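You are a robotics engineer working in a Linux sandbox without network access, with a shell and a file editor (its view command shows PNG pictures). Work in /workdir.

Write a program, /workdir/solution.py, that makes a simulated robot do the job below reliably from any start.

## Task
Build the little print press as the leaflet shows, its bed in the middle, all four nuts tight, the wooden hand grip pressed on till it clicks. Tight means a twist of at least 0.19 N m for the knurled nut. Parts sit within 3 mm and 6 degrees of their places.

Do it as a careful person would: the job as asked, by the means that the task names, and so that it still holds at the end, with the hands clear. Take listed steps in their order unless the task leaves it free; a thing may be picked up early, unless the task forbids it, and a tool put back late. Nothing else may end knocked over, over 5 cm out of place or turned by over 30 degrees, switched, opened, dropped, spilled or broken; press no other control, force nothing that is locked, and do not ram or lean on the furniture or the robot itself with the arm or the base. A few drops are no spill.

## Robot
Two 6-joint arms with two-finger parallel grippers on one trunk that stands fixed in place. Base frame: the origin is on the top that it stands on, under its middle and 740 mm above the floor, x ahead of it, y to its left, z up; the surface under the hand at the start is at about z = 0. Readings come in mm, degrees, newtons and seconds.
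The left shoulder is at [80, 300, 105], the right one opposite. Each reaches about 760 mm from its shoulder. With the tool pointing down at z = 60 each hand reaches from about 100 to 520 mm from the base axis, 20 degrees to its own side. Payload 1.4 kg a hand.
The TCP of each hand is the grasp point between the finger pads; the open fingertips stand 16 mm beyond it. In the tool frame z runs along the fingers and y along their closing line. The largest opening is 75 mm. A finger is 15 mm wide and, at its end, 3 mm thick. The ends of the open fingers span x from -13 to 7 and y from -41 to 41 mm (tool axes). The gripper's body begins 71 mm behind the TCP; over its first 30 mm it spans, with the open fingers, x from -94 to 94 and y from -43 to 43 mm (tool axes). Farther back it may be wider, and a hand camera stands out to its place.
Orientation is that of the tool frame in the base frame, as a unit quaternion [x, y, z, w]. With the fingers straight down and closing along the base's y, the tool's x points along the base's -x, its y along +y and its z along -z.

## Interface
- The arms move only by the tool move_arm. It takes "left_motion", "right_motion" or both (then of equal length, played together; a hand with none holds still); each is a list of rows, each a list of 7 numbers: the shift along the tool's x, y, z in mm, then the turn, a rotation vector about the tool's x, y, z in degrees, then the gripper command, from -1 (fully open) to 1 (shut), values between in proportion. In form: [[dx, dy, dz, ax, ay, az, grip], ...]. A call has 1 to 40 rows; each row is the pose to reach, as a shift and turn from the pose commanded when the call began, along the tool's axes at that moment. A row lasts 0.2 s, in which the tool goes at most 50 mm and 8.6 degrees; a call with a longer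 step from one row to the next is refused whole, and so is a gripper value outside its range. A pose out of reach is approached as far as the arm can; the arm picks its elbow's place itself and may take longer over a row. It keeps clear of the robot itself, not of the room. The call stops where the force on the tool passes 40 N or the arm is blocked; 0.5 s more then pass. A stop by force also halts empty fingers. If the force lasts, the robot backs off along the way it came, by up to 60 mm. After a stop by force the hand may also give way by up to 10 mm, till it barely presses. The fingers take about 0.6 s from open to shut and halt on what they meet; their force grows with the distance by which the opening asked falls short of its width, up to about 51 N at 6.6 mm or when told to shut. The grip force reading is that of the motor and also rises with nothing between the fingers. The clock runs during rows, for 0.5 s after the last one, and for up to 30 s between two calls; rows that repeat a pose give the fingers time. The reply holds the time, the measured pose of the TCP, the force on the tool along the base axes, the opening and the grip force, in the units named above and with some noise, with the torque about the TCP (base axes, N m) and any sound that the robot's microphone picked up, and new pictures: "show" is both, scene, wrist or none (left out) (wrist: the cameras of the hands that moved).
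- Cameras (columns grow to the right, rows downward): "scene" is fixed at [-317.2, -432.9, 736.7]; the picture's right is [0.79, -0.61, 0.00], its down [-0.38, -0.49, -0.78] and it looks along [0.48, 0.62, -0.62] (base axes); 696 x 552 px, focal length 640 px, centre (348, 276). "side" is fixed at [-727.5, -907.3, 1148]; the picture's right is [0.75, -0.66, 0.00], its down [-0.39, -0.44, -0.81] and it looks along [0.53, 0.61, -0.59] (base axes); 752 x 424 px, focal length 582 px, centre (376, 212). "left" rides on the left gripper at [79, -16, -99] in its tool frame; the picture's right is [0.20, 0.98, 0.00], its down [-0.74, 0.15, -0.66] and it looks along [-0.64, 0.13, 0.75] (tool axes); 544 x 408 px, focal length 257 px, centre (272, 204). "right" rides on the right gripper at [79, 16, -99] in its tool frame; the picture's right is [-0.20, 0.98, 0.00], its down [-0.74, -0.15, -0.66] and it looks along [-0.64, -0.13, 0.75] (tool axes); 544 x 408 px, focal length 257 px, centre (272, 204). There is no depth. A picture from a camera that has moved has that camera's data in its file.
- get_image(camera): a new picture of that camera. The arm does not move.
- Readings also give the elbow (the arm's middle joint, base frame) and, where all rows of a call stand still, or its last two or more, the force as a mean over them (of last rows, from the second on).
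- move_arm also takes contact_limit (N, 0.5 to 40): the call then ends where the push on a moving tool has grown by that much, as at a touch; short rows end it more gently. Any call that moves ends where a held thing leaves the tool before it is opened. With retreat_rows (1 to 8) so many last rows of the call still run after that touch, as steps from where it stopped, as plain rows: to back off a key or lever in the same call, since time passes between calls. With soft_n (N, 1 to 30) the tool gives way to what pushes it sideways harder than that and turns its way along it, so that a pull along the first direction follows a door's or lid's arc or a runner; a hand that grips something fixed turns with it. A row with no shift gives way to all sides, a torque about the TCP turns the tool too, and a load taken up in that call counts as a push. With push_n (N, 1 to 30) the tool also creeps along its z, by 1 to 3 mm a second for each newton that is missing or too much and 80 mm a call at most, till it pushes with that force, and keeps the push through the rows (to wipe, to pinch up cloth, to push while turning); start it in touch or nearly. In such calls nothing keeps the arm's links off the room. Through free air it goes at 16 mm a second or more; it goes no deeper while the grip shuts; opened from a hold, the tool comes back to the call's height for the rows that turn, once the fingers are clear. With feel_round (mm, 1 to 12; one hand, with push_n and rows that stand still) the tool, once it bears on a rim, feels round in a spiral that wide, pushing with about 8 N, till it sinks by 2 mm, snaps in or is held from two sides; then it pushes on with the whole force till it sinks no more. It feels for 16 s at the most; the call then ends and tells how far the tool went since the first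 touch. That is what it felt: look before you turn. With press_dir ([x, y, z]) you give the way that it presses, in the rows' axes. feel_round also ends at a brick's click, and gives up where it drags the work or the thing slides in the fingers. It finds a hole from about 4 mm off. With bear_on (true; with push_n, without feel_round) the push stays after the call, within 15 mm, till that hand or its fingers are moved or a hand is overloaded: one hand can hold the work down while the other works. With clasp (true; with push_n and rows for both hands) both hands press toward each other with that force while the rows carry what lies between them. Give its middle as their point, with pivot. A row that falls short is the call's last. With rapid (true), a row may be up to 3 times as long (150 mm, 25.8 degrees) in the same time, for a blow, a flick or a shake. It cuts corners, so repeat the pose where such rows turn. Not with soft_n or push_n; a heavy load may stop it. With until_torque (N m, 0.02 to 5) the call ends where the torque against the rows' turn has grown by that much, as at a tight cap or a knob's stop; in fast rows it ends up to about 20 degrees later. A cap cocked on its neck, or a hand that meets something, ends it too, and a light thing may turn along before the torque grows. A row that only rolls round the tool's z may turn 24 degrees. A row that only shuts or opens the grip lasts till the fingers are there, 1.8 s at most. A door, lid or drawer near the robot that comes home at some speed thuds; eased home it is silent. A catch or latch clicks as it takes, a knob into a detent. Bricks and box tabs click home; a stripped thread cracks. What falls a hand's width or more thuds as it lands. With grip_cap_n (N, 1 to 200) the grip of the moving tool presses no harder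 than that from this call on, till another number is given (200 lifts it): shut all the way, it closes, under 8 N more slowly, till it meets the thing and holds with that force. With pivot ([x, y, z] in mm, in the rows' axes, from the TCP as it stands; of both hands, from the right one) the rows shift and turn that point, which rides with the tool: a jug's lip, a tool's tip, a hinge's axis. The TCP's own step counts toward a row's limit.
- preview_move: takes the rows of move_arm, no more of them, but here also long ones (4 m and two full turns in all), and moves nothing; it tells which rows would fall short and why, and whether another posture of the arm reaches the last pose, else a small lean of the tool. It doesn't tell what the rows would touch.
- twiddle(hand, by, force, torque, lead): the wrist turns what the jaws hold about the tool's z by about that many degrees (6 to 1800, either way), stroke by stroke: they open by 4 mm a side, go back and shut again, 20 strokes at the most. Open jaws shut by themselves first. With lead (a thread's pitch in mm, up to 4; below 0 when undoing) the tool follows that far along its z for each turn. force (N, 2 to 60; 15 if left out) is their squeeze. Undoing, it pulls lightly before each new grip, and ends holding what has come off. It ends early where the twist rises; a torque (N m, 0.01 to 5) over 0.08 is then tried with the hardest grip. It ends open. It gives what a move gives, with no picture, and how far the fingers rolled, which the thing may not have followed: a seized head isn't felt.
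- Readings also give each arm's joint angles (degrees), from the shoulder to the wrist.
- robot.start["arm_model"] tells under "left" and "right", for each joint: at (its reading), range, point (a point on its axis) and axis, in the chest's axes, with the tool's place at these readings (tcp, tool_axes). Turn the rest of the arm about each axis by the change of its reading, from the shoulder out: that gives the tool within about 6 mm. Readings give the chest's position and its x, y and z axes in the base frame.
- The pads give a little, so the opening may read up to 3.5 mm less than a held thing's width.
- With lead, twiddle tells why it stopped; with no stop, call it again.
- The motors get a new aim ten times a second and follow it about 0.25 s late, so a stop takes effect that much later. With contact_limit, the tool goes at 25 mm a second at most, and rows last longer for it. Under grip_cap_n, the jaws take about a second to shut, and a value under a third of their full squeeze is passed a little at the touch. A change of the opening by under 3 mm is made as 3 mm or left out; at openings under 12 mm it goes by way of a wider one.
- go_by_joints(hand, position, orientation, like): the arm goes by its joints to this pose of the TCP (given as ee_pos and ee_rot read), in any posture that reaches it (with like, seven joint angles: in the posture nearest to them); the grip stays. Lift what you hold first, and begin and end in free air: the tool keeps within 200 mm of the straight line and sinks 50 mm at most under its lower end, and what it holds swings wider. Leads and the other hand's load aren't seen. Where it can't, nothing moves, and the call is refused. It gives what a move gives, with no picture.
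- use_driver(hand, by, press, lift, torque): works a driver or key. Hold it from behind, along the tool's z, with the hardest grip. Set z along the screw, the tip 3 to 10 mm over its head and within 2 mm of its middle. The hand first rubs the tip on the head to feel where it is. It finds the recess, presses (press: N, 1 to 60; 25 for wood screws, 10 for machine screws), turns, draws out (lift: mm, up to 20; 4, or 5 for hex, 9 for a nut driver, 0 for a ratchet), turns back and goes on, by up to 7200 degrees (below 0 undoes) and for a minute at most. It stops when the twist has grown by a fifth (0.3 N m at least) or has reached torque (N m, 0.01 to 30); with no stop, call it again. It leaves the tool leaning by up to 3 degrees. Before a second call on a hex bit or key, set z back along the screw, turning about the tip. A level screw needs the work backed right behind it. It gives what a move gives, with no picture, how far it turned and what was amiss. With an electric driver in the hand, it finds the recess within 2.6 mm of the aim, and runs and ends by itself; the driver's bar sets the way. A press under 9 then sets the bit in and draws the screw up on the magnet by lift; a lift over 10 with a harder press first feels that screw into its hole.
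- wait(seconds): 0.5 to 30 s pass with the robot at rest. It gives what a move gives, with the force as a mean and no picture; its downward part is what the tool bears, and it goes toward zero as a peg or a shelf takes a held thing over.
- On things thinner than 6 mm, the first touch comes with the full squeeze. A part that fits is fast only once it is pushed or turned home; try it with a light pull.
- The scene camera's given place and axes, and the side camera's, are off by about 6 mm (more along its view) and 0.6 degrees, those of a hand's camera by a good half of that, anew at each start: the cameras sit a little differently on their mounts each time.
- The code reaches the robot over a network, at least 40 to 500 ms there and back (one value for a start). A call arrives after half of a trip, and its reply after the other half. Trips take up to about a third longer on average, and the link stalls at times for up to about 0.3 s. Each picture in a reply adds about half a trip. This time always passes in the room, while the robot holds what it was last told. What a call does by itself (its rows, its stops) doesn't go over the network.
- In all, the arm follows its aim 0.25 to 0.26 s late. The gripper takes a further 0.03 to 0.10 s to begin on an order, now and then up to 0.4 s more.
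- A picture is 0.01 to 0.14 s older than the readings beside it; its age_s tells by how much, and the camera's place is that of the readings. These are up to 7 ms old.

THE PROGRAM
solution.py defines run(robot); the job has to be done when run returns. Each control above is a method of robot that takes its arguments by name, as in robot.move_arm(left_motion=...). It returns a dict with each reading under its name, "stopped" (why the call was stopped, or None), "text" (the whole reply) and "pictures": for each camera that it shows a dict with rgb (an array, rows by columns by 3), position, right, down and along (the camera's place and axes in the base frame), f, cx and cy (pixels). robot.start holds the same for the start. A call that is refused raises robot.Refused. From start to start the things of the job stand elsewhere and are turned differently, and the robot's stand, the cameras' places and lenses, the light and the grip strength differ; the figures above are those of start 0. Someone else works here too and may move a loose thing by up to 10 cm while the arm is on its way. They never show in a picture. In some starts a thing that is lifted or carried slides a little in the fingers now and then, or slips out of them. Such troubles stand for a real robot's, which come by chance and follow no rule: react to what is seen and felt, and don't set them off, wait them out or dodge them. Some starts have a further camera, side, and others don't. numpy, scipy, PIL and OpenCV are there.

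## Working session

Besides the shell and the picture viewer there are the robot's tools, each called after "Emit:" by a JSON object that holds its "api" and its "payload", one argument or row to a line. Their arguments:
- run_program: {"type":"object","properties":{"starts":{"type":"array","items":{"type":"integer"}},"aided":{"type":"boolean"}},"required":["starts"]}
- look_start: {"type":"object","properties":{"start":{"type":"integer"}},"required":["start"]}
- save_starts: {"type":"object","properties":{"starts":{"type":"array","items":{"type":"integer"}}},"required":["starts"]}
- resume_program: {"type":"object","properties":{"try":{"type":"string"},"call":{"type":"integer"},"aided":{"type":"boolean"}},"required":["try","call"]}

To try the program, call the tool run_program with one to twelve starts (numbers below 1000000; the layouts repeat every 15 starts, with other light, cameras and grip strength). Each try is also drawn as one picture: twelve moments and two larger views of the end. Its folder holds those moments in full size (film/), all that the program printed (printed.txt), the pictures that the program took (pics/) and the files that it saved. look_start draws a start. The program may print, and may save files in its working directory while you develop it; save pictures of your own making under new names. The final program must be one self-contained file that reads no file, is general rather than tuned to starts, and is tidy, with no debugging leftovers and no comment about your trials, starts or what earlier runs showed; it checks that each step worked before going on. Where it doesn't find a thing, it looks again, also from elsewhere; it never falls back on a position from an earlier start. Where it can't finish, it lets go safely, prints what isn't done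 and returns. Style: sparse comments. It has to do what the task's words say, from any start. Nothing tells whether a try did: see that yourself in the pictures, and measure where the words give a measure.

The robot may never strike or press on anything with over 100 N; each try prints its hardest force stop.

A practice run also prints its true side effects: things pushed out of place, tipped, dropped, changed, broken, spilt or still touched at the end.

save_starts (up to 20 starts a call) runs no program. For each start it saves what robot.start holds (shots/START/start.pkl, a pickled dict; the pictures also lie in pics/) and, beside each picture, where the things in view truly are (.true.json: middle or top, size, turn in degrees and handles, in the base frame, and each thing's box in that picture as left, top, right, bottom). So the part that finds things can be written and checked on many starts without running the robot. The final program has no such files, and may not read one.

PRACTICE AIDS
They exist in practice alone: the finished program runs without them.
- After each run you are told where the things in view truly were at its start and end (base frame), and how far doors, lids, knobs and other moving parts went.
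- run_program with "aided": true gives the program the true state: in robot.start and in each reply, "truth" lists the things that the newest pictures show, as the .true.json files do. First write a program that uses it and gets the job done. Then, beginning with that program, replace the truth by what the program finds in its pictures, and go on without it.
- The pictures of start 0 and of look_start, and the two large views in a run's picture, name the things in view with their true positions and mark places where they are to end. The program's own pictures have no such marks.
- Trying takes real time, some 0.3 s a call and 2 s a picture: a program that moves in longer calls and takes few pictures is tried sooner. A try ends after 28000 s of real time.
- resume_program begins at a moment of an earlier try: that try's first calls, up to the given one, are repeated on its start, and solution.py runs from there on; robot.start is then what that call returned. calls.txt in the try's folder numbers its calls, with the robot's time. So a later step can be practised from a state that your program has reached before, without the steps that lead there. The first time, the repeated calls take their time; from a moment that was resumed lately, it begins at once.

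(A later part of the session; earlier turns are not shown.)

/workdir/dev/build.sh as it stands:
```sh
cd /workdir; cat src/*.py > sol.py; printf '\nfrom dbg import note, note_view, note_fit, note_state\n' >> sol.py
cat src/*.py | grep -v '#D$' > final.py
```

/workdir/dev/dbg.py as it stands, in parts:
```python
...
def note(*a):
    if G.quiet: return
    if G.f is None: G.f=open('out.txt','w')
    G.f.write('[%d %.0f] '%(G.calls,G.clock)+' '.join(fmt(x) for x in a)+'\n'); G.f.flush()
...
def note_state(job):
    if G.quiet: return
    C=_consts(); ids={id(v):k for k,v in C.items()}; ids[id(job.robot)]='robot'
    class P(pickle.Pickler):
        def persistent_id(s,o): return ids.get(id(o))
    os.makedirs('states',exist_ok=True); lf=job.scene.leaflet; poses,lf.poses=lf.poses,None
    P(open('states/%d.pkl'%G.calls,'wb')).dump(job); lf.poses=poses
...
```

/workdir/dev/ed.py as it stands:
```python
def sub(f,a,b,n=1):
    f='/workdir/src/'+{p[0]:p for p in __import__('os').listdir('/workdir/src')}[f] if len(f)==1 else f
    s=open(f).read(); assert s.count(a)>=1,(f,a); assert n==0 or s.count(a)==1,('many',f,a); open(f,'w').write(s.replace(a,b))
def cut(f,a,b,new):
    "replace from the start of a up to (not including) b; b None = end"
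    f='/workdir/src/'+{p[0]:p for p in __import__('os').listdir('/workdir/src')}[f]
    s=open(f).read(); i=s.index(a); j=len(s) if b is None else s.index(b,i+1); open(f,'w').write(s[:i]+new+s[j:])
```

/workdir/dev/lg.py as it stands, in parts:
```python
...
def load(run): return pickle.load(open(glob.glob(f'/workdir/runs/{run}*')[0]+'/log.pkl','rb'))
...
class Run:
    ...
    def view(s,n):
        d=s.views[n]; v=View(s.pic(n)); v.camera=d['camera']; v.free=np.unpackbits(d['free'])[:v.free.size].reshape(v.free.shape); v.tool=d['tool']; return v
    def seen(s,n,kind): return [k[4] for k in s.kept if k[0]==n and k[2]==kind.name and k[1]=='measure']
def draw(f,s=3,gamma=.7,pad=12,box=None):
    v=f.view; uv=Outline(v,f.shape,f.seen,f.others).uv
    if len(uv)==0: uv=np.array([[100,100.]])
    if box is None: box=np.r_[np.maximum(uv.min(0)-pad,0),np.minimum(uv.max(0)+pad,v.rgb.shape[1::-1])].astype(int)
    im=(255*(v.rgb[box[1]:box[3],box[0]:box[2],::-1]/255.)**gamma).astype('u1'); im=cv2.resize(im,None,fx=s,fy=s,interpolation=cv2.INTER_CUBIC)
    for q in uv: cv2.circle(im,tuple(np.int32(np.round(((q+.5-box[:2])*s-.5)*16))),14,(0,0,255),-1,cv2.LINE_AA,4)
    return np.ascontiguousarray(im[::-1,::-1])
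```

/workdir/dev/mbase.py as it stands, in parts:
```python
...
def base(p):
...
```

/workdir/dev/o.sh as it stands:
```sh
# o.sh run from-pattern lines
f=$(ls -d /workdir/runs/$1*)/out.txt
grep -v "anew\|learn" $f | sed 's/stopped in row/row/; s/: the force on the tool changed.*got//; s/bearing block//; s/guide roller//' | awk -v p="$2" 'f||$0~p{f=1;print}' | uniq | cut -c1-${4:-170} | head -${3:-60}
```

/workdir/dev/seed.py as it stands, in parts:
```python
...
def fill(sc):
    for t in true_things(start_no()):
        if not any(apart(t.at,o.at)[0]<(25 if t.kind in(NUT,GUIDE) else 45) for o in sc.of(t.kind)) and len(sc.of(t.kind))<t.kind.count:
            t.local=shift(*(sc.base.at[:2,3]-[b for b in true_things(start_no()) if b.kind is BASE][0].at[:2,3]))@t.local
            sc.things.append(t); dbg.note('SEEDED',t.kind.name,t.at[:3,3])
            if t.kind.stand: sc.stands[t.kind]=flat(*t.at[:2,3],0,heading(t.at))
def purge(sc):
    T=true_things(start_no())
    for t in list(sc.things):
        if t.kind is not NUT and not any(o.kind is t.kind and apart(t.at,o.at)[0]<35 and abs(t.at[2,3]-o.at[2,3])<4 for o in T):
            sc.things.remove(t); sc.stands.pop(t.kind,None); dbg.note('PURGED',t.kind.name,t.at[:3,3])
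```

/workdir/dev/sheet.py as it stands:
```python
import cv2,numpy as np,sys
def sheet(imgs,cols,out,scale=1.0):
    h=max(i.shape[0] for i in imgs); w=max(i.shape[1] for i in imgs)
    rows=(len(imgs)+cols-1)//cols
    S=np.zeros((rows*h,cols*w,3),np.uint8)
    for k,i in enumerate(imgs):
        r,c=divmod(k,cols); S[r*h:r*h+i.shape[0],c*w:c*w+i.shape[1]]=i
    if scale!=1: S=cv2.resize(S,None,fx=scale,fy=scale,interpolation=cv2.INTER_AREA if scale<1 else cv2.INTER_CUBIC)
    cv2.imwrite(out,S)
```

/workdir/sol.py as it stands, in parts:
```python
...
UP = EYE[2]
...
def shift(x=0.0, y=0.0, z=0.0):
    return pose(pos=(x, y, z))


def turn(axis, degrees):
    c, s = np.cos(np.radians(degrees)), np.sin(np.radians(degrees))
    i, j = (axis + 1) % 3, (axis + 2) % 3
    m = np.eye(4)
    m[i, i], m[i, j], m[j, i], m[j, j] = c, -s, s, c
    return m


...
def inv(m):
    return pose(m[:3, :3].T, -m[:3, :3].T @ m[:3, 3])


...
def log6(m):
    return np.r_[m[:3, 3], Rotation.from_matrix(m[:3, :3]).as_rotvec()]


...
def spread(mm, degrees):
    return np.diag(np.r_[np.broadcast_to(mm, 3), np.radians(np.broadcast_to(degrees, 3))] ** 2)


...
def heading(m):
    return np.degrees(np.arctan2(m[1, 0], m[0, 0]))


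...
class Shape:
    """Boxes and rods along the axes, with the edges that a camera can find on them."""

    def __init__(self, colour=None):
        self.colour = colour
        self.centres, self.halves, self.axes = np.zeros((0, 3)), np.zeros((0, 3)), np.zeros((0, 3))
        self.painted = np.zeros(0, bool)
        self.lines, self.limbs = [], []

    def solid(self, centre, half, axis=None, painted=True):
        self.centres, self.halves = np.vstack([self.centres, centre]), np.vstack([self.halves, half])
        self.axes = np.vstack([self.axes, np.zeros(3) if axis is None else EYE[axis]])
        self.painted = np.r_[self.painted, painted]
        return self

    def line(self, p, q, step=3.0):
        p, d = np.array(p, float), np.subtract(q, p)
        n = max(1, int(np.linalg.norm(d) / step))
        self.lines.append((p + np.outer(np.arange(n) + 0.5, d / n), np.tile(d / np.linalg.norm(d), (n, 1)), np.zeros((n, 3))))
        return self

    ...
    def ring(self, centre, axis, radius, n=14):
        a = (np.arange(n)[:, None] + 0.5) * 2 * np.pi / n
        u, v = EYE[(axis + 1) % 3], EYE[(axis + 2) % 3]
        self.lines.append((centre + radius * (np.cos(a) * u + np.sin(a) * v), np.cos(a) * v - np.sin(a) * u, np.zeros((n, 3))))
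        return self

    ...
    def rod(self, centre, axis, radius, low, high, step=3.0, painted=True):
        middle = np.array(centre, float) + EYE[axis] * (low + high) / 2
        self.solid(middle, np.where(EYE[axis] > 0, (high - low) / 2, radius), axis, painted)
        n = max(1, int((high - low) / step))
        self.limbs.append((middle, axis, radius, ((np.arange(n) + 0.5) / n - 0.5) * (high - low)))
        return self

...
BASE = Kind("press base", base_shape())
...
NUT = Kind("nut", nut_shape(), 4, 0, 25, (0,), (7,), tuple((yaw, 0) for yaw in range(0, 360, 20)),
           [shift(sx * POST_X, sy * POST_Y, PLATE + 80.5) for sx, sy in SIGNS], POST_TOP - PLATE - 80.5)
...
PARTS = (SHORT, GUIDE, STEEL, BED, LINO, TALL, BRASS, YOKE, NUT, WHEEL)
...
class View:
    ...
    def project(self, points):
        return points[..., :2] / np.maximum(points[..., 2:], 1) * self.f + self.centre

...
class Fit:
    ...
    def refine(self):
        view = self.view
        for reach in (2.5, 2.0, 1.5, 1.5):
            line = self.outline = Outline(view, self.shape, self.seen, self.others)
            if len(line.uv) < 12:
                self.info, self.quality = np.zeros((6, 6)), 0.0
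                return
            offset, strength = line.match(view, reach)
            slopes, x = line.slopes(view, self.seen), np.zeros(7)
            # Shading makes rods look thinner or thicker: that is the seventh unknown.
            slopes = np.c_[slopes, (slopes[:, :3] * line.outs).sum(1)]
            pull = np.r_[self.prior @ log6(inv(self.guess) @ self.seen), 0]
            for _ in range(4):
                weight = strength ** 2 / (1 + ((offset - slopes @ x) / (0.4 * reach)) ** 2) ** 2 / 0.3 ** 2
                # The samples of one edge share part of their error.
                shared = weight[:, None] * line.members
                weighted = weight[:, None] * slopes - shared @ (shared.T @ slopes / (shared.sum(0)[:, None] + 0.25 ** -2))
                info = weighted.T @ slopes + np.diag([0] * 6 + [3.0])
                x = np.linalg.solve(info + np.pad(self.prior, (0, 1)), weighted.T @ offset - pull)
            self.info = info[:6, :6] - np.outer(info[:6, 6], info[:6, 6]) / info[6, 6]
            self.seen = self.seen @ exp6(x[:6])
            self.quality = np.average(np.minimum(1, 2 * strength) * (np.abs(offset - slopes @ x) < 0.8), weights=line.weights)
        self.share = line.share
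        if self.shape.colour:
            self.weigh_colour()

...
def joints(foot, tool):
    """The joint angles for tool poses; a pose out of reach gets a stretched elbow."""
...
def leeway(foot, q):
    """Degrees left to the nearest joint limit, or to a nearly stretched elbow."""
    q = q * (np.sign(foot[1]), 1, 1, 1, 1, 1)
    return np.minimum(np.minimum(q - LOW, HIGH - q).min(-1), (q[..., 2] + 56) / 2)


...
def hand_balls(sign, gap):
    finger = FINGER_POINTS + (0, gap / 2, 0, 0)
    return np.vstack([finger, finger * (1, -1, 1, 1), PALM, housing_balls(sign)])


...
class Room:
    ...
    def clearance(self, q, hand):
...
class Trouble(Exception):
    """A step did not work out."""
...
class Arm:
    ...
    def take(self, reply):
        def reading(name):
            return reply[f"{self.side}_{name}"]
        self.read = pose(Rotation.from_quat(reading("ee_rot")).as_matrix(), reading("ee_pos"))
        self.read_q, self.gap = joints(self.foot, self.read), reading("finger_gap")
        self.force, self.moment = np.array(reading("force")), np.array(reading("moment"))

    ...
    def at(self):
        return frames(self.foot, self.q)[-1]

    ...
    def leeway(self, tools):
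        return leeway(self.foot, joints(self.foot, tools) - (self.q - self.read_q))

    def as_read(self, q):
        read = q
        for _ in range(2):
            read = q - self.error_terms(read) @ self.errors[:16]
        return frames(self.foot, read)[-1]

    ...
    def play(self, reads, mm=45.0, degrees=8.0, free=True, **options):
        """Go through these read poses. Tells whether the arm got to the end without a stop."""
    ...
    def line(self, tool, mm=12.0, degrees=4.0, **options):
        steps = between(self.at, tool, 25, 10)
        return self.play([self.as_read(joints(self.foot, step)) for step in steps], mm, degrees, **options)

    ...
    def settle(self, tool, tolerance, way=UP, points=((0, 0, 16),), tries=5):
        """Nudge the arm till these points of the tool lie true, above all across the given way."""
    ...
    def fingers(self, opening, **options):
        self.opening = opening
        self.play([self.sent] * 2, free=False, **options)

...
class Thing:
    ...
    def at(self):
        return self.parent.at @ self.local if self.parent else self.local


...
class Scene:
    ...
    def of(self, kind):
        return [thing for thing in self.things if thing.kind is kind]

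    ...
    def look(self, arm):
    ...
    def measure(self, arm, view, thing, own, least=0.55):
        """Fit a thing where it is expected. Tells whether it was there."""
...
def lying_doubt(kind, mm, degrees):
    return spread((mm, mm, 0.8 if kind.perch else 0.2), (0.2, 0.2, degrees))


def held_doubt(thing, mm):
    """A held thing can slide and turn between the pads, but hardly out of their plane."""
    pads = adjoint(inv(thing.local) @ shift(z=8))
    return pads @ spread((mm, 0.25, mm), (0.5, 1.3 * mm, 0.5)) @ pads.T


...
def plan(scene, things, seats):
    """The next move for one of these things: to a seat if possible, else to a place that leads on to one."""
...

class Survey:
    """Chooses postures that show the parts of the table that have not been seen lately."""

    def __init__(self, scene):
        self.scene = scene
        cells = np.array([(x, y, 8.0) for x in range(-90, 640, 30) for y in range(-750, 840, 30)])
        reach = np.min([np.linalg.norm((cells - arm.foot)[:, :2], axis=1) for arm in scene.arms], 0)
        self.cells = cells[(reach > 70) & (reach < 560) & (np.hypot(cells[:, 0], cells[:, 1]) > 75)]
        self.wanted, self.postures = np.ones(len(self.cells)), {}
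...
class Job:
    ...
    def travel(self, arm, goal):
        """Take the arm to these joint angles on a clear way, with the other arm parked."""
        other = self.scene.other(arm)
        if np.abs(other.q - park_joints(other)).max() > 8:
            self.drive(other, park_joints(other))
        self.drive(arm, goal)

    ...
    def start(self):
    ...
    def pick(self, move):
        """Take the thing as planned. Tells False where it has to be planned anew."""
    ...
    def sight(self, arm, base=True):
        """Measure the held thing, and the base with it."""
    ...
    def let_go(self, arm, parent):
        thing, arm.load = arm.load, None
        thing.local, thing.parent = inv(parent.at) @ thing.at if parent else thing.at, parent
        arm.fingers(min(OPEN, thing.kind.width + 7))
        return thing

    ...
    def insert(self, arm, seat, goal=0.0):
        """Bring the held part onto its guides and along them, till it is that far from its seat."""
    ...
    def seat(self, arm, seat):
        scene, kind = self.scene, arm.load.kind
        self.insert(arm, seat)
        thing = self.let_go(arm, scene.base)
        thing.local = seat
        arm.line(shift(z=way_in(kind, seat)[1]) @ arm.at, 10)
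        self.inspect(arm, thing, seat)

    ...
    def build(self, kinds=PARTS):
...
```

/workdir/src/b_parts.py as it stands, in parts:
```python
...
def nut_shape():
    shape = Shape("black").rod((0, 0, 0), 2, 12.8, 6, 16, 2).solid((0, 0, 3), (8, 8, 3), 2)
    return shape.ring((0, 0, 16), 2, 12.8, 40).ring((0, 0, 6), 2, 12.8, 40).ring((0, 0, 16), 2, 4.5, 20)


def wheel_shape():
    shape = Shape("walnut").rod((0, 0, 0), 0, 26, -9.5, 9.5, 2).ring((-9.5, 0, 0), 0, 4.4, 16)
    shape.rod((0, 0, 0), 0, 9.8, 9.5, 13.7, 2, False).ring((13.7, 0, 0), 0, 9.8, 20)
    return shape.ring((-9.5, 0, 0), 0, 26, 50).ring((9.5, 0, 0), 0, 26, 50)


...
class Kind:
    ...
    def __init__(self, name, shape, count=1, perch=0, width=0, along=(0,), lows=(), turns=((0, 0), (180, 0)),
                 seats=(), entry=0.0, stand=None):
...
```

```bash
cd /workdir; cat > dev/exp.py <<'E'
import dbg,seed
from dbg import note
from sol import *
def fresh(spy):
    job=Job(spy); job.start()
    for t in job.scene.things: dbg.note('THING',t.kind.name,t.at[:3,3],heading(t.at),t.sure)
    seed.purge(job.scene); seed.fill(job.scene); job.build(PARTS[:8]); dbg.note_state(job)
def resumed(job):
    sc=job.scene; base=sc.base
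    allg=NUT.grips; NUT.grips=[g for g in allg if g[1][2,2]<-0.9999]
    move=plan(sc,[t for t in sc.of(NUT) if t.sure],job.seats[NUT]); arm=move.source.arm
    note('PLAN',arm.side,move.source.thing.at[:3,3],move.goal.at[:3,3],hasattr(move.goal,'seat'))
    assert job.pick(move)
    thing=arm.load; seat=move.goal.seat@move.put
    tool=lambda d: base.at@shift(z=d)@seat@inv(thing.local)
    off=lambda: ((inv(base.at@seat)@thing.at)[:3,3], np.degrees(log6(inv(base.at@seat)@thing.at)[3:]))
    job.travel(arm,joints(arm.foot,tool(31))); job.sight(arm); note('above',*off())
    arm.line(tool(19.5),8); job.sight(arm); arm.settle(tool(17),0.5,UP,[thing.local[:3,3]]); note('near',*off())
    arm.line(tool(3),1,contact_limit=5,free=False); note('down',*off(),arm.force)
    job.sight(arm); note('seen',*off(),arm.force,arm.moment)
    arm.load=None; thing.local,thing.parent=inv(base.at)@thing.at,base
    for i in range(8):
        r=job.robot.twiddle(hand=arm.side,by=360,force=20,torque=0.25,lead=1.5); arm.take(r); arm.sent=arm.read; arm.opening=arm.gap
        note('TW',[l for l in r['text'].split('\n') if ':' not in l[:22] or 'stop' in l or 'hear' in l],arm.gap,arm.force,arm.moment,'tcp',(inv(base.at@seat)@arm.at)[:3,3])
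        v=sc.look(arm); sc.measure(arm,v,base,lying_doubt(BASE,.5,.3),.45); ok=sc.measure(arm,v,thing,spread((.7,.7,3),(1,1,.1))); note('nut',ok,*off())
        if r['stopped'] and i>0 and off()[0][2]<1.5: break
    arm.line(shift(z=30)@arm.at); v=sc.look(arm); sc.measure(arm,v,base,lying_doubt(BASE,.5,.3),.45); ok=sc.measure(arm,v,thing,spread((.7,.7,3),(1,1,.1))); note('nut',ok,*off())
E
echo /workdir/runs/017_start3/states/431.pkl > dev/resume.txt; tail -3 runs/017_start3/calls.txt
```

```text
429 718.0 s move_arm
430 719.2 s wait
431 719.4 s get_image
```

Emit:
{"api": "resume_program", "payload": {
  "try": "017_start3",
  "call": 431
}}

```text
start 3: the program ran to its end; ended at 760 s after 23 calls; force stops 0; side effects: pp nut3 is still touched; picture: runs/018_start3/film.png
truly, at the start (base frame, mm): press base middle [330.0, 34.0, 55.0], turned -3.0 degrees; short bearing block middle [178.0, 31.0, 11.0], turned -22.0 degrees; short bearing block middle [465.0, 311.0, 11.0], turned -144.0 degrees; tall bearing block middle [272.0, 474.0, 19.0], turned 133.0 degrees; tall bearing block middle [455.0, 40.0, 19.0], turned -180.0 degrees; yoke middle [172.0, 271.0, 10.0], turned 127.0 degrees; yoke middle [169.0, 438.0, 10.0], turned 156.0 degrees; plain steel roller middle [225.0, -215.0, 22.0], turned 90.0 degrees; brass drive roller middle [285.0, -225.0, 22.0], turned 90.0 degrees; white guide roller middle [361.0, -203.0, 11.0], turned 42.0 degrees; white guide roller middle [390.0, -215.0, 21.0], turned 90.0 degrees; press bed middle [370.0, 310.0, 17.0], turned 0.0 degrees; lino block middle [143.0, 128.0, 4.0], turned 167.0 degrees; knurled nut middle [443.0, -386.0, 8.0], turned 100.0 degrees; knurled nut middle [387.0,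 -328.0, 8.0], turned -69.0 degrees; knurled nut middle [168.0, -147.0, 8.0], turned 129.0 degrees
truly, at the end (base frame, mm): press base middle [330.0, 34.0, 55.0], turned -3.0 degrees; short bearing block middle [278.0, 37.0, 25.0], turned -3.0 degrees; short bearing block middle [383.0, 31.0, 25.0], turned 177.0 degrees; tall bearing block middle [278.0, 37.0, 55.0], turned -3.0 degrees; tall bearing block middle [382.0, 31.0, 55.0], turned 177.0 degrees; yoke middle [382.0, 32.0, 85.0], turned -3.0 degrees; yoke middle [278.0, 38.0, 85.0], turned -3.0 degrees; plain steel roller middle [331.0, 34.0, 31.0], turned -168.0 degrees; brass drive roller middle [321.0, 35.0, 70.0], turned -39.0 degrees; white guide roller middle [334.0, 99.0, 39.0], turned 87.0 degrees; white guide roller middle [327.0, -31.0, 38.0], turned 87.0 degrees; press bed middle [330.0, 34.0, 48.0], turned 177.0 degrees; lino block middle [329.0, 34.0, 53.0], turned 177.0 degrees; knurled nut middle [443.0, -386.0, 8.0], turned 100.0 degrees; knurled nut middle [387.0, -328.0, 8.0], turned -69.0 degrees; knurled nut middle [168.0, -147.0, 8.0], turned 129.0 degrees
ing.kind.name} cannot be made out in the hand")
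sol.Trouble: the nut cannot be made out in the hand
```

```bash
cd /workdir; sh dev/o.sh 018_start3 PLAN 40 170; ls runs/018_start3/views
```

```text
[431 0] PLAN left [164.83 -40.82  -0.  ] [278.4   68.2   95.48] True
[434 728] view 1 left tcp [164.3  -41.98  94.29] gap 74.50 q [-67.  23.  -6.  73.   0. -68.]
[434 728]    measure nut q 0.85 c 0.91 s 1.00 [167.8 -38.3   0.7] yaw 0.1 far 208
[434 728]    measure nut q 0.90 c 0.76 s 1.00 [ 167.2 -143.2    0.4] yaw 0.2 far 225
[439 735] grip nut gap 24.60 off [-0.49 -0.28  0.37]
[443 747] view 2 left tcp [279.77  66.32 150.36] gap 24.60 q [-54.   8.   1.  82.   0. 108.]
[443 747]    measure press base q 0.87 c 0.78 s 0.26 [330.  39.   1.] yaw 177.0 far 254
[443 747]    measure nut q 0.56 c 0.43 s 0.60 [278.6  64.9 130.1] yaw -163.4 far 140
[443 747] above [ 1.86  3.24 34.55] [ 0.37  2.59 -0.22]
[446 749] view 3 left tcp [279.9   70.23 135.9 ] gap 24.60 q [-52.   8.   3.  80.  -2. 110.]
[446 749]    measure press base q 0.89 c 0.96 s 0.22 [328.9  38.    0.5] yaw 176.9 far 240
[446 749]    measure nut q 0.60 c 0.40 s 0.59 [278.5  69.5 115.7] yaw -162.9 far 141
[451 754] near [-0.76  0.3  16.22] [-0.06 -0.11  0.19]
[452 758]   stop left row 14 (left hand) [ 0.5  0.5 -0.7] []
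[452 758] down [1.8  0.58 6.61] [-0.08 -0.33 -0.28] [ 0.5  0.5 -0.7]
[454 759] view 4 left tcp [279.18  68.31 122.04] gap 24.60 q [-52.   9.   5.  78.  -3. 111.]
[454 759]    measure press base q 0.96 c 0.95 s 0.18 [327.9  37.    0.8] yaw 176.7 far 225
[454 759]    measure nut q 0.23 c 0.45 s 0.58 [281.1  69.5 104.6] yaw -163.3 far 136
[454 759]    measure nut q 0.43 c 0.29 s 0.66 [278.8  69.4 107.9] yaw -163.2 far 135
[454 759] Traceback (most recent call last):
  File "solution.py", line 7, in run
    if robot.start['clock']>1: exp.resumed(dbg.load_state(open('/workdir/dev/resume.txt').read().strip(),spy))
                               ~~~~~~~~~~~^^^^^^^^^^^^^^^^^^^^^^^^^^^^^^^^^^^^^^^^^^^^^^^^^^^^^^^^^^^^^^^^^^^^
  File "/workdir/dev/exp.py", line 20, in resumed
    job.sight(arm); note('seen',*off(),arm.force,arm.moment)
    ~~~~~~~~~^^^^^
  File "/workdir/sol.py", line 1433, in sight
    raise Trouble(f"the {thing.kind.name} cannot be made out in the hand")
sol.Trouble: the nut cannot be made out in the hand

001.jpg
002.jpg
003.jpg
004.jpg
```

```bash
cd /workdir; python - <<'E'
import sys; sys.path[:0]=['dev']
from lg import *
R=Run('018_start3'); ims=[]
for n in (1,2,3,4):
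    v=R.view(n); s=R.seen(n,NUT)[0]
    class F: view=v; shape=NUT.shape; seen=s; others=()
    c=v.project(s[:3,3][None]+s[:3,2]*8)[0].astype(int); box=np.array([c[0]-50,c[1]-40,c[0]+50,c[1]+50])
    ims.append(draw(F,5,.55,box=box))
    F.shape=Shape().solid((0,0,-999),(1,1,1)).line((0,0,-900),(1,0,-900)); ims.append(draw(F,5,.55,box=box))
sheet(ims[::2]+ims[1::2],4,'v/a.png',.7)
E
```

```text
(no output)
```

View /workdir/v/a.png

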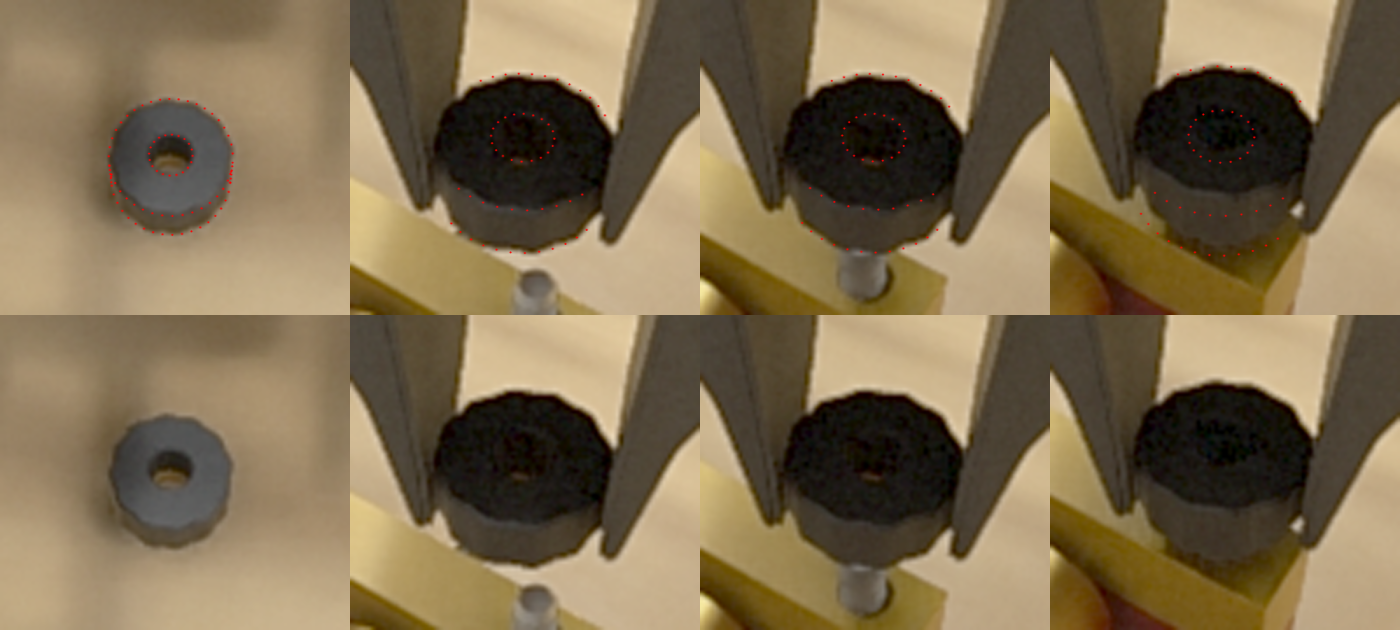

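```bash
cd /workdir; python - <<'E'
import sys; sys.path.insert(0,'dev')
from ed import *
sub('a','''    def __init__(self, colour=None):
        self.colour = colour''','''    def __init__(self, colour=None, rough=0.0):
        self.colour, self.rough = colour, rough''')
sub('b','''    shape = Shape("black").rod((0, 0, 0), 2, 12.8, 6, 16, 2).solid((0, 0, 3), (8, 8, 3), 2)
    return shape.ring((0, 0, 16), 2, 12.8, 40).ring((0, 0, 6), 2, 12.8, 40).ring((0, 0, 16), 2, 4.5, 20)''',
'''    shape = Shape("black", 0.35).rod((0, 0, 0), 2, 12.45, 6, 16, 2).solid((0, 0, 3), (8, 8, 3), 2)
    return shape.ring((0, 0, 16), 2, 12.45, 46).ring((0, 0, 6), 2, 12.45, 46).ring((0, 0, 16), 2, 4.5, 10)''')
sub('b','Shape("walnut").rod','Shape("walnut", 0.4).rod')
sub('c','''        view = self.view
        for reach in (2.5, 2.0, 1.5, 1.5):
''','''        view = self.view
        rough = self.shape.rough * view.f / np.linalg.norm(self.seen[:3, 3])
        for reach in np.add((2.5, 2.0, 1.5, 1.5), rough):
''')
sub('c','np.abs(offset - slopes @ x) < 0.8)','np.abs(offset - slopes @ x) < 0.8 + rough / 2)')
sub('dev/exp.py',"job.sight(arm); note('seen',*off(),arm.force,arm.moment)","v=sc.look(arm); sc.measure(arm,v,base,lying_doubt(BASE,.5,.3),.45); ok=sc.measure(arm,v,thing,held_doubt(thing,2),.4); note('seen',ok,*off(),arm.force,arm.moment)")
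E
sh dev/build.sh
```

```text
(no output)
```

Emit:
{"api": "resume_program", "payload": {
  "try": "017_start3",
  "call": 431
}}

```text
start 3: the program ran to its end; ended at 967 s after 43 calls; force stops 0; side effects: none; picture: runs/019_start3/film.png
truly, at the start (base frame, mm): press base middle [330.0, 34.0, 55.0], turned -3.0 degrees; short bearing block middle [178.0, 31.0, 11.0], turned -22.0 degrees; short bearing block middle [465.0, 311.0, 11.0], turned -144.0 degrees; tall bearing block middle [272.0, 474.0, 19.0], turned 133.0 degrees; tall bearing block middle [455.0, 40.0, 19.0], turned -180.0 degrees; yoke middle [172.0, 271.0, 10.0], turned 127.0 degrees; yoke middle [169.0, 438.0, 10.0], turned 156.0 degrees; plain steel roller middle [225.0, -215.0, 22.0], turned 90.0 degrees; brass drive roller middle [285.0, -225.0, 22.0], turned 90.0 degrees; white guide roller middle [361.0, -203.0, 11.0], turned 42.0 degrees; white guide roller middle [390.0, -215.0, 21.0], turned 90.0 degrees; press bed middle [370.0, 310.0, 17.0], turned 0.0 degrees; lino block middle [143.0, 128.0, 4.0], turned 167.0 degrees; knurled nut middle [443.0, -386.0, 8.0], turned 100.0 degrees; knurled nut middle [387.0, -328.0, 8.0], turned -69.0 degrees; knurled nut middle [168.0, -147.0, 8.0], turned 129.0 degrees
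truly, at the end (base frame, mm): press base middle [330.0, 34.0, 55.0], turned -3.0 degrees; short bearing block middle [278.0, 37.0, 25.0], turned -3.0 degrees; short bearing block middle [383.0, 31.0, 25.0], turned 177.0 degrees; tall bearing block middle [278.0, 37.0, 55.0], turned -3.0 degrees; tall bearing block middle [382.0, 31.0, 55.0], turned 177.0 degrees; yoke middle [382.0, 32.0, 85.0], turned -3.0 degrees; yoke middle [278.0, 38.0, 85.0], turned -3.0 degrees; brass drive roller middle [321.0, 35.0, 70.0], turned -21.0 degrees; white guide roller middle [334.0, 99.0, 38.0], turned 87.0 degrees; white guide roller middle [327.0, -31.0, 38.0], turned 87.0 degrees; press bed middle [330.0, 34.0, 48.0], turned 177.0 degrees; lino block middle [329.0, 34.0, 53.0], turned 177.0 degrees; knurled nut middle [443.0, -386.0, 8.0], turned 100.0 degrees; knurled nut middle [387.0, -328.0, 8.0], turned -69.0 degrees; knurled nut middle [168.0, -147.0, 8.0], turned 129.0 degrees; knurled nut middle [280.0, 65.0, 102.0], turned 34.0 degrees
```

```bash
cd /workdir; sh dev/o.sh 019_start3 above 60 260 | grep -v "view\|measure press"; python - <<'E'
import sys; sys.path[:0]=['dev']
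from lg import *
L=load('019_start3')
T=[r for n,k,r in L if n=='twiddle']
for r in T: print(r['clock'],r['text'].split('\n')[-3:])
E
```

```text
[441 744] above [-1.04  1.12 37.05] [0.14 2.41 0.15]
[444 748]    measure nut q 0.72 c 0.43 s 0.56 [279.2  71.2 114.4] yaw -162.9 far 140
[447 751] near [-0.11 -0.08 15.91] [-0.34  0.01 -0.16]
[448 754]   stop left row 12 (left hand) [ 1.  -1.8  1.3] []
[448 754] down [-0.13  0.29  8.14] [ 0.17  0.28 -0.38] [ 1.  -1.8  1.3]
[450 755]    measure nut q 0.60 c 0.45 s 0.56 [280.2  69.  103.5] yaw -163.5 far 139
[450 755] seen True [-1.11 -0.07  8.08] [ 0.18  1.58 -0.29] [ 2.1 -1.   1.3] [0.19 0.09 0.02]
[451 792] TW [] 38.90 [ 0.4 -0.5 -0.2] [0.   0.01 0.02] tcp [ 0.03  0.52 28.41]
[453 793]    measure nut q 0.87 c 0.60 s 1.00 [278.7  68.6 101.6] yaw -163.3 far 142
[453 793] nut True [-0.51 -0.18  5.76] [-0.89  1.02 -0.28]
[454 822] TW [] 38.90 [ 0.8 -0.6  0.8] [ 0.02  0.02 -0.02] tcp [-2.33  0.69 28.8 ]
[456 823]    measure nut q 0.90 c 0.61 s 1.00 [278.3  68.1 100.5] yaw -163.4 far 143
[456 823] nut True [-0.13 -0.28  4.81] [-1.73  0.63 -0.27]
[457 853] TW [] 38.60 [-1.4  0.9 -0.1] [ 0.02 -0.04  0.02] tcp [-3.76  0.3  28.9 ]
[459 854]    measure nut q 0.86 c 0.61 s 1.00 [278.   68.3  99.4] yaw -163.4 far 144
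[459 854] nut True [ 0.15 -0.52  3.84] [-2.68 -0.12 -0.25]
[460 885] TW [] 38.60 [-0.2  0.9  0.5] [ 0.   -0.01  0.02] tcp [-3.61  0.25 28.54]
[462 886]    measure nut q 0.93 c 0.63 s 1.00 [277.8  68.4  98.5] yaw -163.4 far 144
[462 886] nut True [ 0.36 -0.62  2.95] [-3.39 -0.38 -0.25]
[463 916] TW [] 38.60 [-1.8  0.6  0.4] [-0.03 -0.01  0.01] tcp [-2.94 -0.77 27.41]
[465 917]    measure nut q 0.88 c 0.66 s 1.00 [277.8  68.3  97.2] yaw -163.3 far 145
[465 917] nut True [ 0.54 -0.51  1.74] [-3.37 -0.91 -0.23]
[466 947] TW [] 38.60 [-0.5  0.5 -0.2] [0.01 0.02 0.  ] tcp [-2.86 -0.11 26.24]
[468 948]    measure nut q 0.92 c 0.68 s 1.00 [277.8  67.6  95.9] yaw -163.4 far 144
[468 948] nut True [ 0.74 -0.17  0.43] [-2.08 -0.85 -0.22]
[469 962] TW ['stopped: the twist at the wrist rose to the torque asked for'] 38.60 [ 0.9 -1.1  0.3] [-0.01 -0.03 -0.02] tcp [-3.33 -0.3  26.94]
[471 963]    measure nut q 0.95 c 0.66 s 1.00 [277.5  68.3  96.2] yaw -163.4 far 144
[471 963] nut True [ 0.83 -0.54  0.41] [-1.65 -1.05 -0.22]
[474 966]    measure nut q 0.96 c 0.79 s 1.00 [277.3  68.5  96.7] yaw -163.3 far 171
[474 966] nut True [ 0.81 -0.81  0.87] [-2.06 -1.35 -0.21]
791.9 ['chest axes: [[1.0, 0.0, 0.0], [0.0, 1.0, 0.0], [0.0, 0.0, 1.0]]', 'fingers rolled: 360.0', 'strokes: 4']
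822.1 ['chest axes: [[1.0, 0.0, 0.0], [0.0, 1.0, 0.0], [0.0, 0.0, 1.0]]', 'fingers rolled: 360.0', 'strokes: 4']
852.8 ['chest axes: [[1.0, 0.0, 0.0], [0.0, 1.0, 0.0], [0.0, 0.0, 1.0]]', 'fingers rolled: 360.0', 'strokes: 4']
884.8 ['chest axes: [[1.0, 0.0, 0.0], [0.0, 1.0, 0.0], [0.0, 0.0, 1.0]]', 'fingers rolled: 360.0', 'strokes: 4']
915.9 ['chest axes: [[1.0, 0.0, 0.0], [0.0, 1.0, 0.0], [0.0, 0.0, 1.0]]', 'fingers rolled: 360.0', 'strokes: 4']
946.9 ['chest axes: [[1.0, 0.0, 0.0], [0.0, 1.0, 0.0], [0.0, 0.0, 1.0]]', 'fingers rolled: 360.0', 'strokes: 4']
962.1 ['fingers rolled: 18.0', 'strokes: 2', 'stopped: the twist at the wrist rose to the torque asked for']
```

```bash
cd /workdir
python - <<'E'
import sys; sys.path.insert(0,'dev')
from ed import *
sub('g','''class Survey:''','''def longest_stroke(scene, nut):
    """An arm and its tool poses, from the nut's centre, for the longest clockwise turn of a nut on its post."""
    options, centre = [], shift(*nut.at[:3, 3])
    for arm in scene.arms:
        room, hand = scene.room(arm, [nut], parked=True), hand_balls(arm.sign, NUT.width + 14)
        bearing = np.degrees(np.arctan2(*(centre[:3, 3] - arm.foot)[1::-1]))
        for cost, grip in NUT.grips:
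            tools = np.array([turn(2, bearing + yaw) @ grip for yaw in range(110, -111, -10)])
            spare = np.minimum(*(arm.leeway(centre @ shift(z=z) @ tools) for z in (-8, 10)))
            good = [s > 4 and room.clearance(joints(arm.foot, centre @ shift(z=-5) @ tool), hand) > 1.5 for s, tool in zip(spare, tools)]
            runs, count = ndimage.label(good)
            for run in range(1, count + 1):
                steps = np.flatnonzero(runs == run)
                extra = max(0, len(steps) - 17) // 2
                steps = steps[extra:len(steps) - extra]
                options.append((len(steps) - 1.5 * cost + (arm.last_seen is arm.read_q), arm, tools[steps]))
    _, arm, tools = max(options, key=lambda option: option[0], default=(0, None, ()))
    if len(tools) < 3:
        raise Trouble("no way to turn the nut")
    return arm, tools


class Survey:''')
E
cat > dev/exp.py <<'E'
import dbg,seed
from dbg import note
from sol import *
def fresh(spy):
    job=Job(spy); job.start()
    for t in job.scene.things: dbg.note('THING',t.kind.name,t.at[:3,3],heading(t.at),t.sure)
    seed.purge(job.scene); seed.fill(job.scene); job.build(PARTS[:8]); dbg.note_state(job)
def resumed(job):
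    sc=job.scene; base=sc.base
    move=plan(sc,[t for t in sc.of(NUT) if t.sure],[max(job.seats[NUT],key=lambda s:(base.at@s)[0,3]-.1*(base.at@s)[1,3])]); arm=move.source.arm
    note('PLAN',arm.side,move.source.thing.at[:3,3],move.goal.at[:3,3],hasattr(move.goal,'seat'))
    assert job.pick(move)
    thing=arm.load; seat=move.goal.seat@move.put
    tool=lambda d: base.at@shift(z=d)@seat@inv(thing.local)
    off=lambda: ((inv(base.at@seat)@thing.at)[:3,3], np.degrees(log6(inv(base.at@seat)@thing.at)[3:]))
    job.travel(arm,joints(arm.foot,tool(31))); job.sight(arm); note('above',*off())
    arm.line(tool(19.5),8); job.sight(arm); arm.settle(tool(17),0.5,UP,[thing.local[:3,3]]); note('near',*off())
    arm.line(tool(7),1,contact_limit=4,free=False); note('down',*off(),arm.force)
    job.let_go(arm,base); thing.local=shift(z=7.5)@seat
    arm.line(shift(z=25)@arm.at)
    arm,tools=longest_stroke(sc,thing); note('stroke',arm.side,len(tools),np.degrees(np.arccos(-tools[0][2,2])))
    def look():
        v=sc.look(arm); sc.measure(arm,v,base,lying_doubt(BASE,.5,.3),.45); ok=sc.measure(arm,v,thing,spread((.1,.1,2),.1),.4); note('nut',ok,*off())
    centre=lambda dz=0: shift(*thing.at[:3,3])@shift(z=dz)
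    arm.opening=NUT.width+12
    job.travel(arm,joints(arm.foot,centre(18)@tools[0])); look()
    arm.line(centre()@tools[0]); arm.settle(centre()@tools[0],1)
    def sweep(ts,**o): return arm.play([arm.sent]+[arm.as_read(joints(arm.foot,t)) for t in ts],45,22,rapid=True,**o)
    n=len(tools); idx=list(range(0,n,2)); idx=idx if idx[-1]==n-1 else idx+[n-1]
    for i in range(22):
        arm.opening=NUT.width-1.6
        ok=sweep([centre(-1.2*k/n)@tools[k] for k in idx],free=False)
        r=job.robot.L[-1][2]; m=arm.moment[2]
        note('S',i,ok,'gap',arm.gap,'gf',r[arm.side+'_grasp_force'],arm.force,arm.moment,'lag',np.degrees(log6(inv(arm.read)@arm.sent)[3:]),'tcp',(inv(centre()@tools[-1])@arm.at)[:3,3])
        thing.local=shift(z=-1.25*(n-1)/36)@thing.local
        arm.opening=NUT.width+12
        sweep([centre()@tools[k] for k in idx[::-1]])
        if i%3==0: look()
        if abs(m)>0.13 and off()[0][2]<1.5: break
    look()
    mid=tools[n//3]
    arm.line(centre()@mid); arm.settle(centre()@mid,.8); note('free',arm.force,arm.moment); arm.fingers(0); note('shut',arm.gap,arm.force,arm.moment)
    c=arm.as_read(joints(arm.foot,centre()@mid))@inv(mid); s0=arm.sent; r0=arm.read; c=shift(*c[:3,3])
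    for a in np.arange(1,22)*1.5:
        arm.play([c@turn(2,-a)@inv(c)@s0],free=False); note('T',a,'read %.1f'%heading(arm.read@inv(r0)),arm.gap,arm.force,arm.moment)
        if abs(arm.moment[2])>0.9: break
    arm.fingers(NUT.width+12); arm.line(shift(z=25)@arm.at); look()
E
sh dev/build.sh
```

```text
(no output)
```

Emit:
{"api": "resume_program", "payload": {
  "try": "017_start3",
  "call": 431
}}

```text
start 3: the program ran to its end; ended at 891 s after 98 calls; force stops 0; side effects: none; picture: runs/020_start3/film.png
truly, at the start (base frame, mm): press base middle [330.0, 34.0, 55.0], turned -3.0 degrees; short bearing block middle [178.0, 31.0, 11.0], turned -22.0 degrees; short bearing block middle [465.0, 311.0, 11.0], turned -144.0 degrees; tall bearing block middle [272.0, 474.0, 19.0], turned 133.0 degrees; tall bearing block middle [455.0, 40.0, 19.0], turned -180.0 degrees; yoke middle [172.0, 271.0, 10.0], turned 127.0 degrees; yoke middle [169.0, 438.0, 10.0], turned 156.0 degrees; plain steel roller middle [225.0, -215.0, 22.0], turned 90.0 degrees; brass drive roller middle [285.0, -225.0, 22.0], turned 90.0 degrees; white guide roller middle [361.0, -203.0, 11.0], turned 42.0 degrees; white guide roller middle [390.0, -215.0, 21.0], turned 90.0 degrees; press bed middle [370.0, 310.0, 17.0], turned 0.0 degrees; lino block middle [143.0, 128.0, 4.0], turned 167.0 degrees; knurled nut middle [443.0, -386.0, 8.0], turned 100.0 degrees; knurled nut middle [387.0, -328.0, 8.0], turned -69.0 degrees; knurled nut middle [168.0, -147.0, 8.0], turned 129.0 degrees
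truly, at the end (base frame, mm): press base middle [330.0, 34.0, 55.0], turned -3.0 degrees; short bearing block middle [278.0, 37.0, 25.0], turned -3.0 degrees; short bearing block middle [383.0, 31.0, 25.0], turned 177.0 degrees; tall bearing block middle [278.0, 37.0, 55.0], turned -3.0 degrees; tall bearing block middle [383.0, 31.0, 55.0], turned 177.0 degrees; yoke middle [383.0, 32.0, 85.0], turned -3.0 degrees; yoke middle [278.0, 38.0, 85.0], turned -3.0 degrees; plain steel roller middle [331.0, 34.0, 31.0], turned 166.0 degrees; brass drive roller middle [321.0, 35.0, 70.0], turned 167.0 degrees; press bed middle [330.0, 34.0, 48.0], turned 177.0 degrees; lino block middle [330.0, 34.0, 53.0], turned 177.0 degrees; knurled nut middle [443.0, -386.0, 8.0], turned 100.0 degrees; knurled nut middle [387.0, -328.0, 8.0], turned -69.0 degrees; knurled nut middle [168.0, -147.0, 8.0], turned 129.0 degrees; knurled nut middle [380.0, 4.0, 102.0], turned -151.0 degrees; wooden hand grip middle [240.0, -372.0, 31.0], turned 2.0 degrees
```

```bash
cd /workdir; sh dev/o.sh 020_start3 PLAN 120 200 | grep -v "view\|measure"
```

```text
[431 0] PLAN left [164.83 -40.82  -0.  ] [379.32   6.84  94.48] True
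[437 731] grip nut gap 24.30 off [-0.86 -0.24 -0.4 ]
[441 738] above [-4.9   0.64 34.86] [ 0.21 -1.46  0.12]
[446 743] near [ 0.31 -0.21 16.41] [-0.09  0.16  0.19]
[447 746]   stop left row 10 (left hand) [1.6 0.1 1.6] []
[447 746] down [-0.78  0.53  7.65] [ 0.1  -0.15  0.16] [1.6 0.1 1.6]
[449 749] stroke left 15 22.00
[452 755] nut True [-0.01 -0.    6.94] [ 0.  0. -0.]
[455 760] S 0 True gap 24.80 gf 8.80 [-2.3  1.7  0.7] [0.06 0.02 0.06] lag [ 0.56 -0.19  0.86] tcp [ 1.69  0.62 -0.36]
[458 764] nut True [-0.   -0.    6.55] [0. 0. 0.]
[459 768] S 1 True gap 25.10 gf 14.20 [-2.9  0.9 -0.1] [-0.09 -0.07  0.03] lag [ 0.17 -0.29  0.61] tcp [ 1.1   0.61 -0.1 ]
[461 774] S 2 True gap 25.10 gf 14.60 [-0.5 -0.6  0.2] [-0.05 -0.01  0.03] lag [ 0.31 -0.31  0.49] tcp [0.47 0.39 1.14]
[463 779] S 3 True gap 24.80 gf 8.90 [-1.9  0.2 -0.3] [-0.02 -0.03  0.04] lag [ 0.46 -0.35  0.4 ] tcp [ 2.17  0.61 -0.09]
[466 783] nut True [-0.01 -0.01  5.13] [ 0.  0. -0.]
[467 787] S 4 True gap 25.10 gf 14.10 [-2.1  1.4 -0.1] [ 0.01 -0.02  0.04] lag [ 0.34 -0.49  0.83] tcp [ 0.99  0.49 -0.14]
[469 792] S 5 True gap 25.10 gf 14.80 [-2.3  2.  -0.2] [-0.04 -0.02  0.07] lag [ 0.54 -0.87  0.47] tcp [0.93 0.03 1.08]
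[471 798] S 6 True gap 24.80 gf 9.60 [-2.6  2.3 -0.4] [-0.05 -0.07  0.03] lag [ 0.39 -0.42  0.56] tcp [1.14 0.62 0.37]
[474 802] nut True [-0.03 -0.01  4.06] [-0.    0.01  0.  ]
[475 805] S 7 True gap 25.10 gf 14.30 [-2.1  1.2  0.3] [0.09 0.09 0.03] lag [ 0.43 -0.33  0.43] tcp [1.56 0.13 1.85]
[477 811] S 8 True gap 24.80 gf 14.50 [ 2.4 -0.1  5.3] [ 0.08  0.12 -0.02] lag [ 0.43 -0.18  0.27] tcp [0.14 0.12 0.93]
[479 816] S 9 True gap 24.80 gf 9.90 [-3.   0.8  0. ] [-0.01 -0.09  0.07] lag [ 0.13 -0.28  0.59] tcp [1.26 0.58 0.95]
[482 820] nut True [-0.05 -0.01  2.11] [-0.    0.01  0.  ]
[483 824] S 10 True gap 25.10 gf 13.90 [-1.9  0.3 -0.1] [-0.06 -0.12  0.07] lag [ 0.47 -0.08  0.69] tcp [0.63 0.29 1.35]
[485 829] S 11 True gap 24.80 gf 14.50 [-1.3  0.9  0.3] [0.05 0.19 0.03] lag [ 0.54 -0.02  0.52] tcp [1.07 0.45 1.39]
[487 835] S 12 True gap 24.80 gf 14.00 [-1.9  2.1  0.3] [-0.06 -0.04  0.03] lag [ 0.2  -0.53  0.58] tcp [1.26 0.43 0.82]
[490 839] nut True [-0.04 -0.01  0.81] [0.   0.02 0.  ]
[491 842] S 13 True gap 25.10 gf 14.10 [-0.7  0.4 -0.9] [0.   0.05 0.06] lag [ 0.5  -0.33  0.53] tcp [1.21 0.27 0.  ]
[493 848] S 14 True gap 24.80 gf 14.40 [-2.6  0.4  0.2] [-0.05 -0.15  0.03] lag [ 0.41 -0.23  0.45] tcp [1.06 0.19 1.16]
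[495 854] S 15 True gap 24.80 gf 14.20 [-1.4 -1.1 -0.3] [-0.06 -0.04  0.26] lag [ 0.68 -0.33  1.5 ] tcp [ 1.81 -0.26  0.86]
[498 858] nut True [-0.06 -0.02 -0.49] [ 0.    0.02 -0.  ]
[500 859] nut True [-0.07 -0.02 -0.48] [ 0.01  0.02 -0.  ]
[503 866] free [-3.2  1.4 -0.3] [0.03 0.01 0.04]
[504 867] shut 24.30 [-0.9 -0.6  1.1] [ 0.26 -0.18  0.06]
[505 868] T 1.50 read -0.1 24.30 [-2.   0.8 -0.2] [ 0.19 -0.27  0.19]
[506 869] T 3.00 read -1.3 24.30 [-0.9 -0.4  0.7] [ 0.07 -0.2   0.28]
[507 870] T 4.50 read -2.9 24.30 [-2.5  2.2 -0.1] [-0.16 -0.24  0.25]
[508 871] T 6.00 read -4.0 24.30 [-0.6 -0.8  3.1] [-0.07 -0.1   0.34]
[509 872] T 7.50 read -5.7 24.30 [-1.1 -1.6  4.2] [ 0.12 -0.24  0.31]
[510 873] T 9.00 read -6.9 24.30 [-0.3 -1.4  3.3] [ 0.03 -0.22  0.38]
[511 874] T 10.50 read -7.9 24.30 [-0.7 -1.3  3.3] [ 0.06 -0.17  0.36]
[512 875] T 12.00 read -9.7 24.30 [-2.8  1.9  0.6] [-0.07 -0.34  0.35]
[513 876] T 13.50 read -11.1 24.30 [-1.6  0.4  1.1] [ 0.03 -0.15  0.31]
[514 876] T 15.00 read -12.5 24.30 [-1.9 -1.8  1.6] [ 0.16 -0.24  0.43]
[515 877] T 16.50 read -13.6 24.30 [-2.2  0.7  1.2] [ 0.   -0.13  0.46]
[516 878] T 18.00 read -15.2 24.30 [ 0.5 -0.3  5. ] [0.17 0.09 0.54]
[517 879] T 19.50 read -16.7 24.30 [-3.5  1.6  0.3] [ 0.01 -0.33  0.59]
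[518 880] T 21.00 read -17.7 24.30 [-0.4 -0.9  3.2] [-0.03  0.08  0.56]
[519 881] T 22.50 read -19.3 24.30 [-3.   2.5  0.4] [-0.1  -0.12  0.53]
[520 882] T 24.00 read -20.4 24.30 [-2.6  1.   0.6] [-0.15 -0.25  0.68]
[521 883] T 25.50 read -21.9 24.30 [-2.5  0.2  0.1] [0.13 0.01 0.6 ]
[522 884] T 27.00 read -23.2 24.30 [ 1.3 -2.2  2.4] [0.11 0.07 0.57]
[523 884] T 28.50 read -24.5 24.30 [-0.8 -2.4  4.2] [0.12 0.02 0.62]
[524 885] T 30.00 read -26.1 24.30 [ 0.5 -1.6  2.1] [0.13 0.05 0.7 ]
[525 886] T 31.50 read -27.5 24.30 [-0.9  0.5 -0.3] [0.15 0.14 0.68]
[529 890] nut True [-0.08 -0.03 -0.49] [ 0.01  0.02 -0.  ]
```

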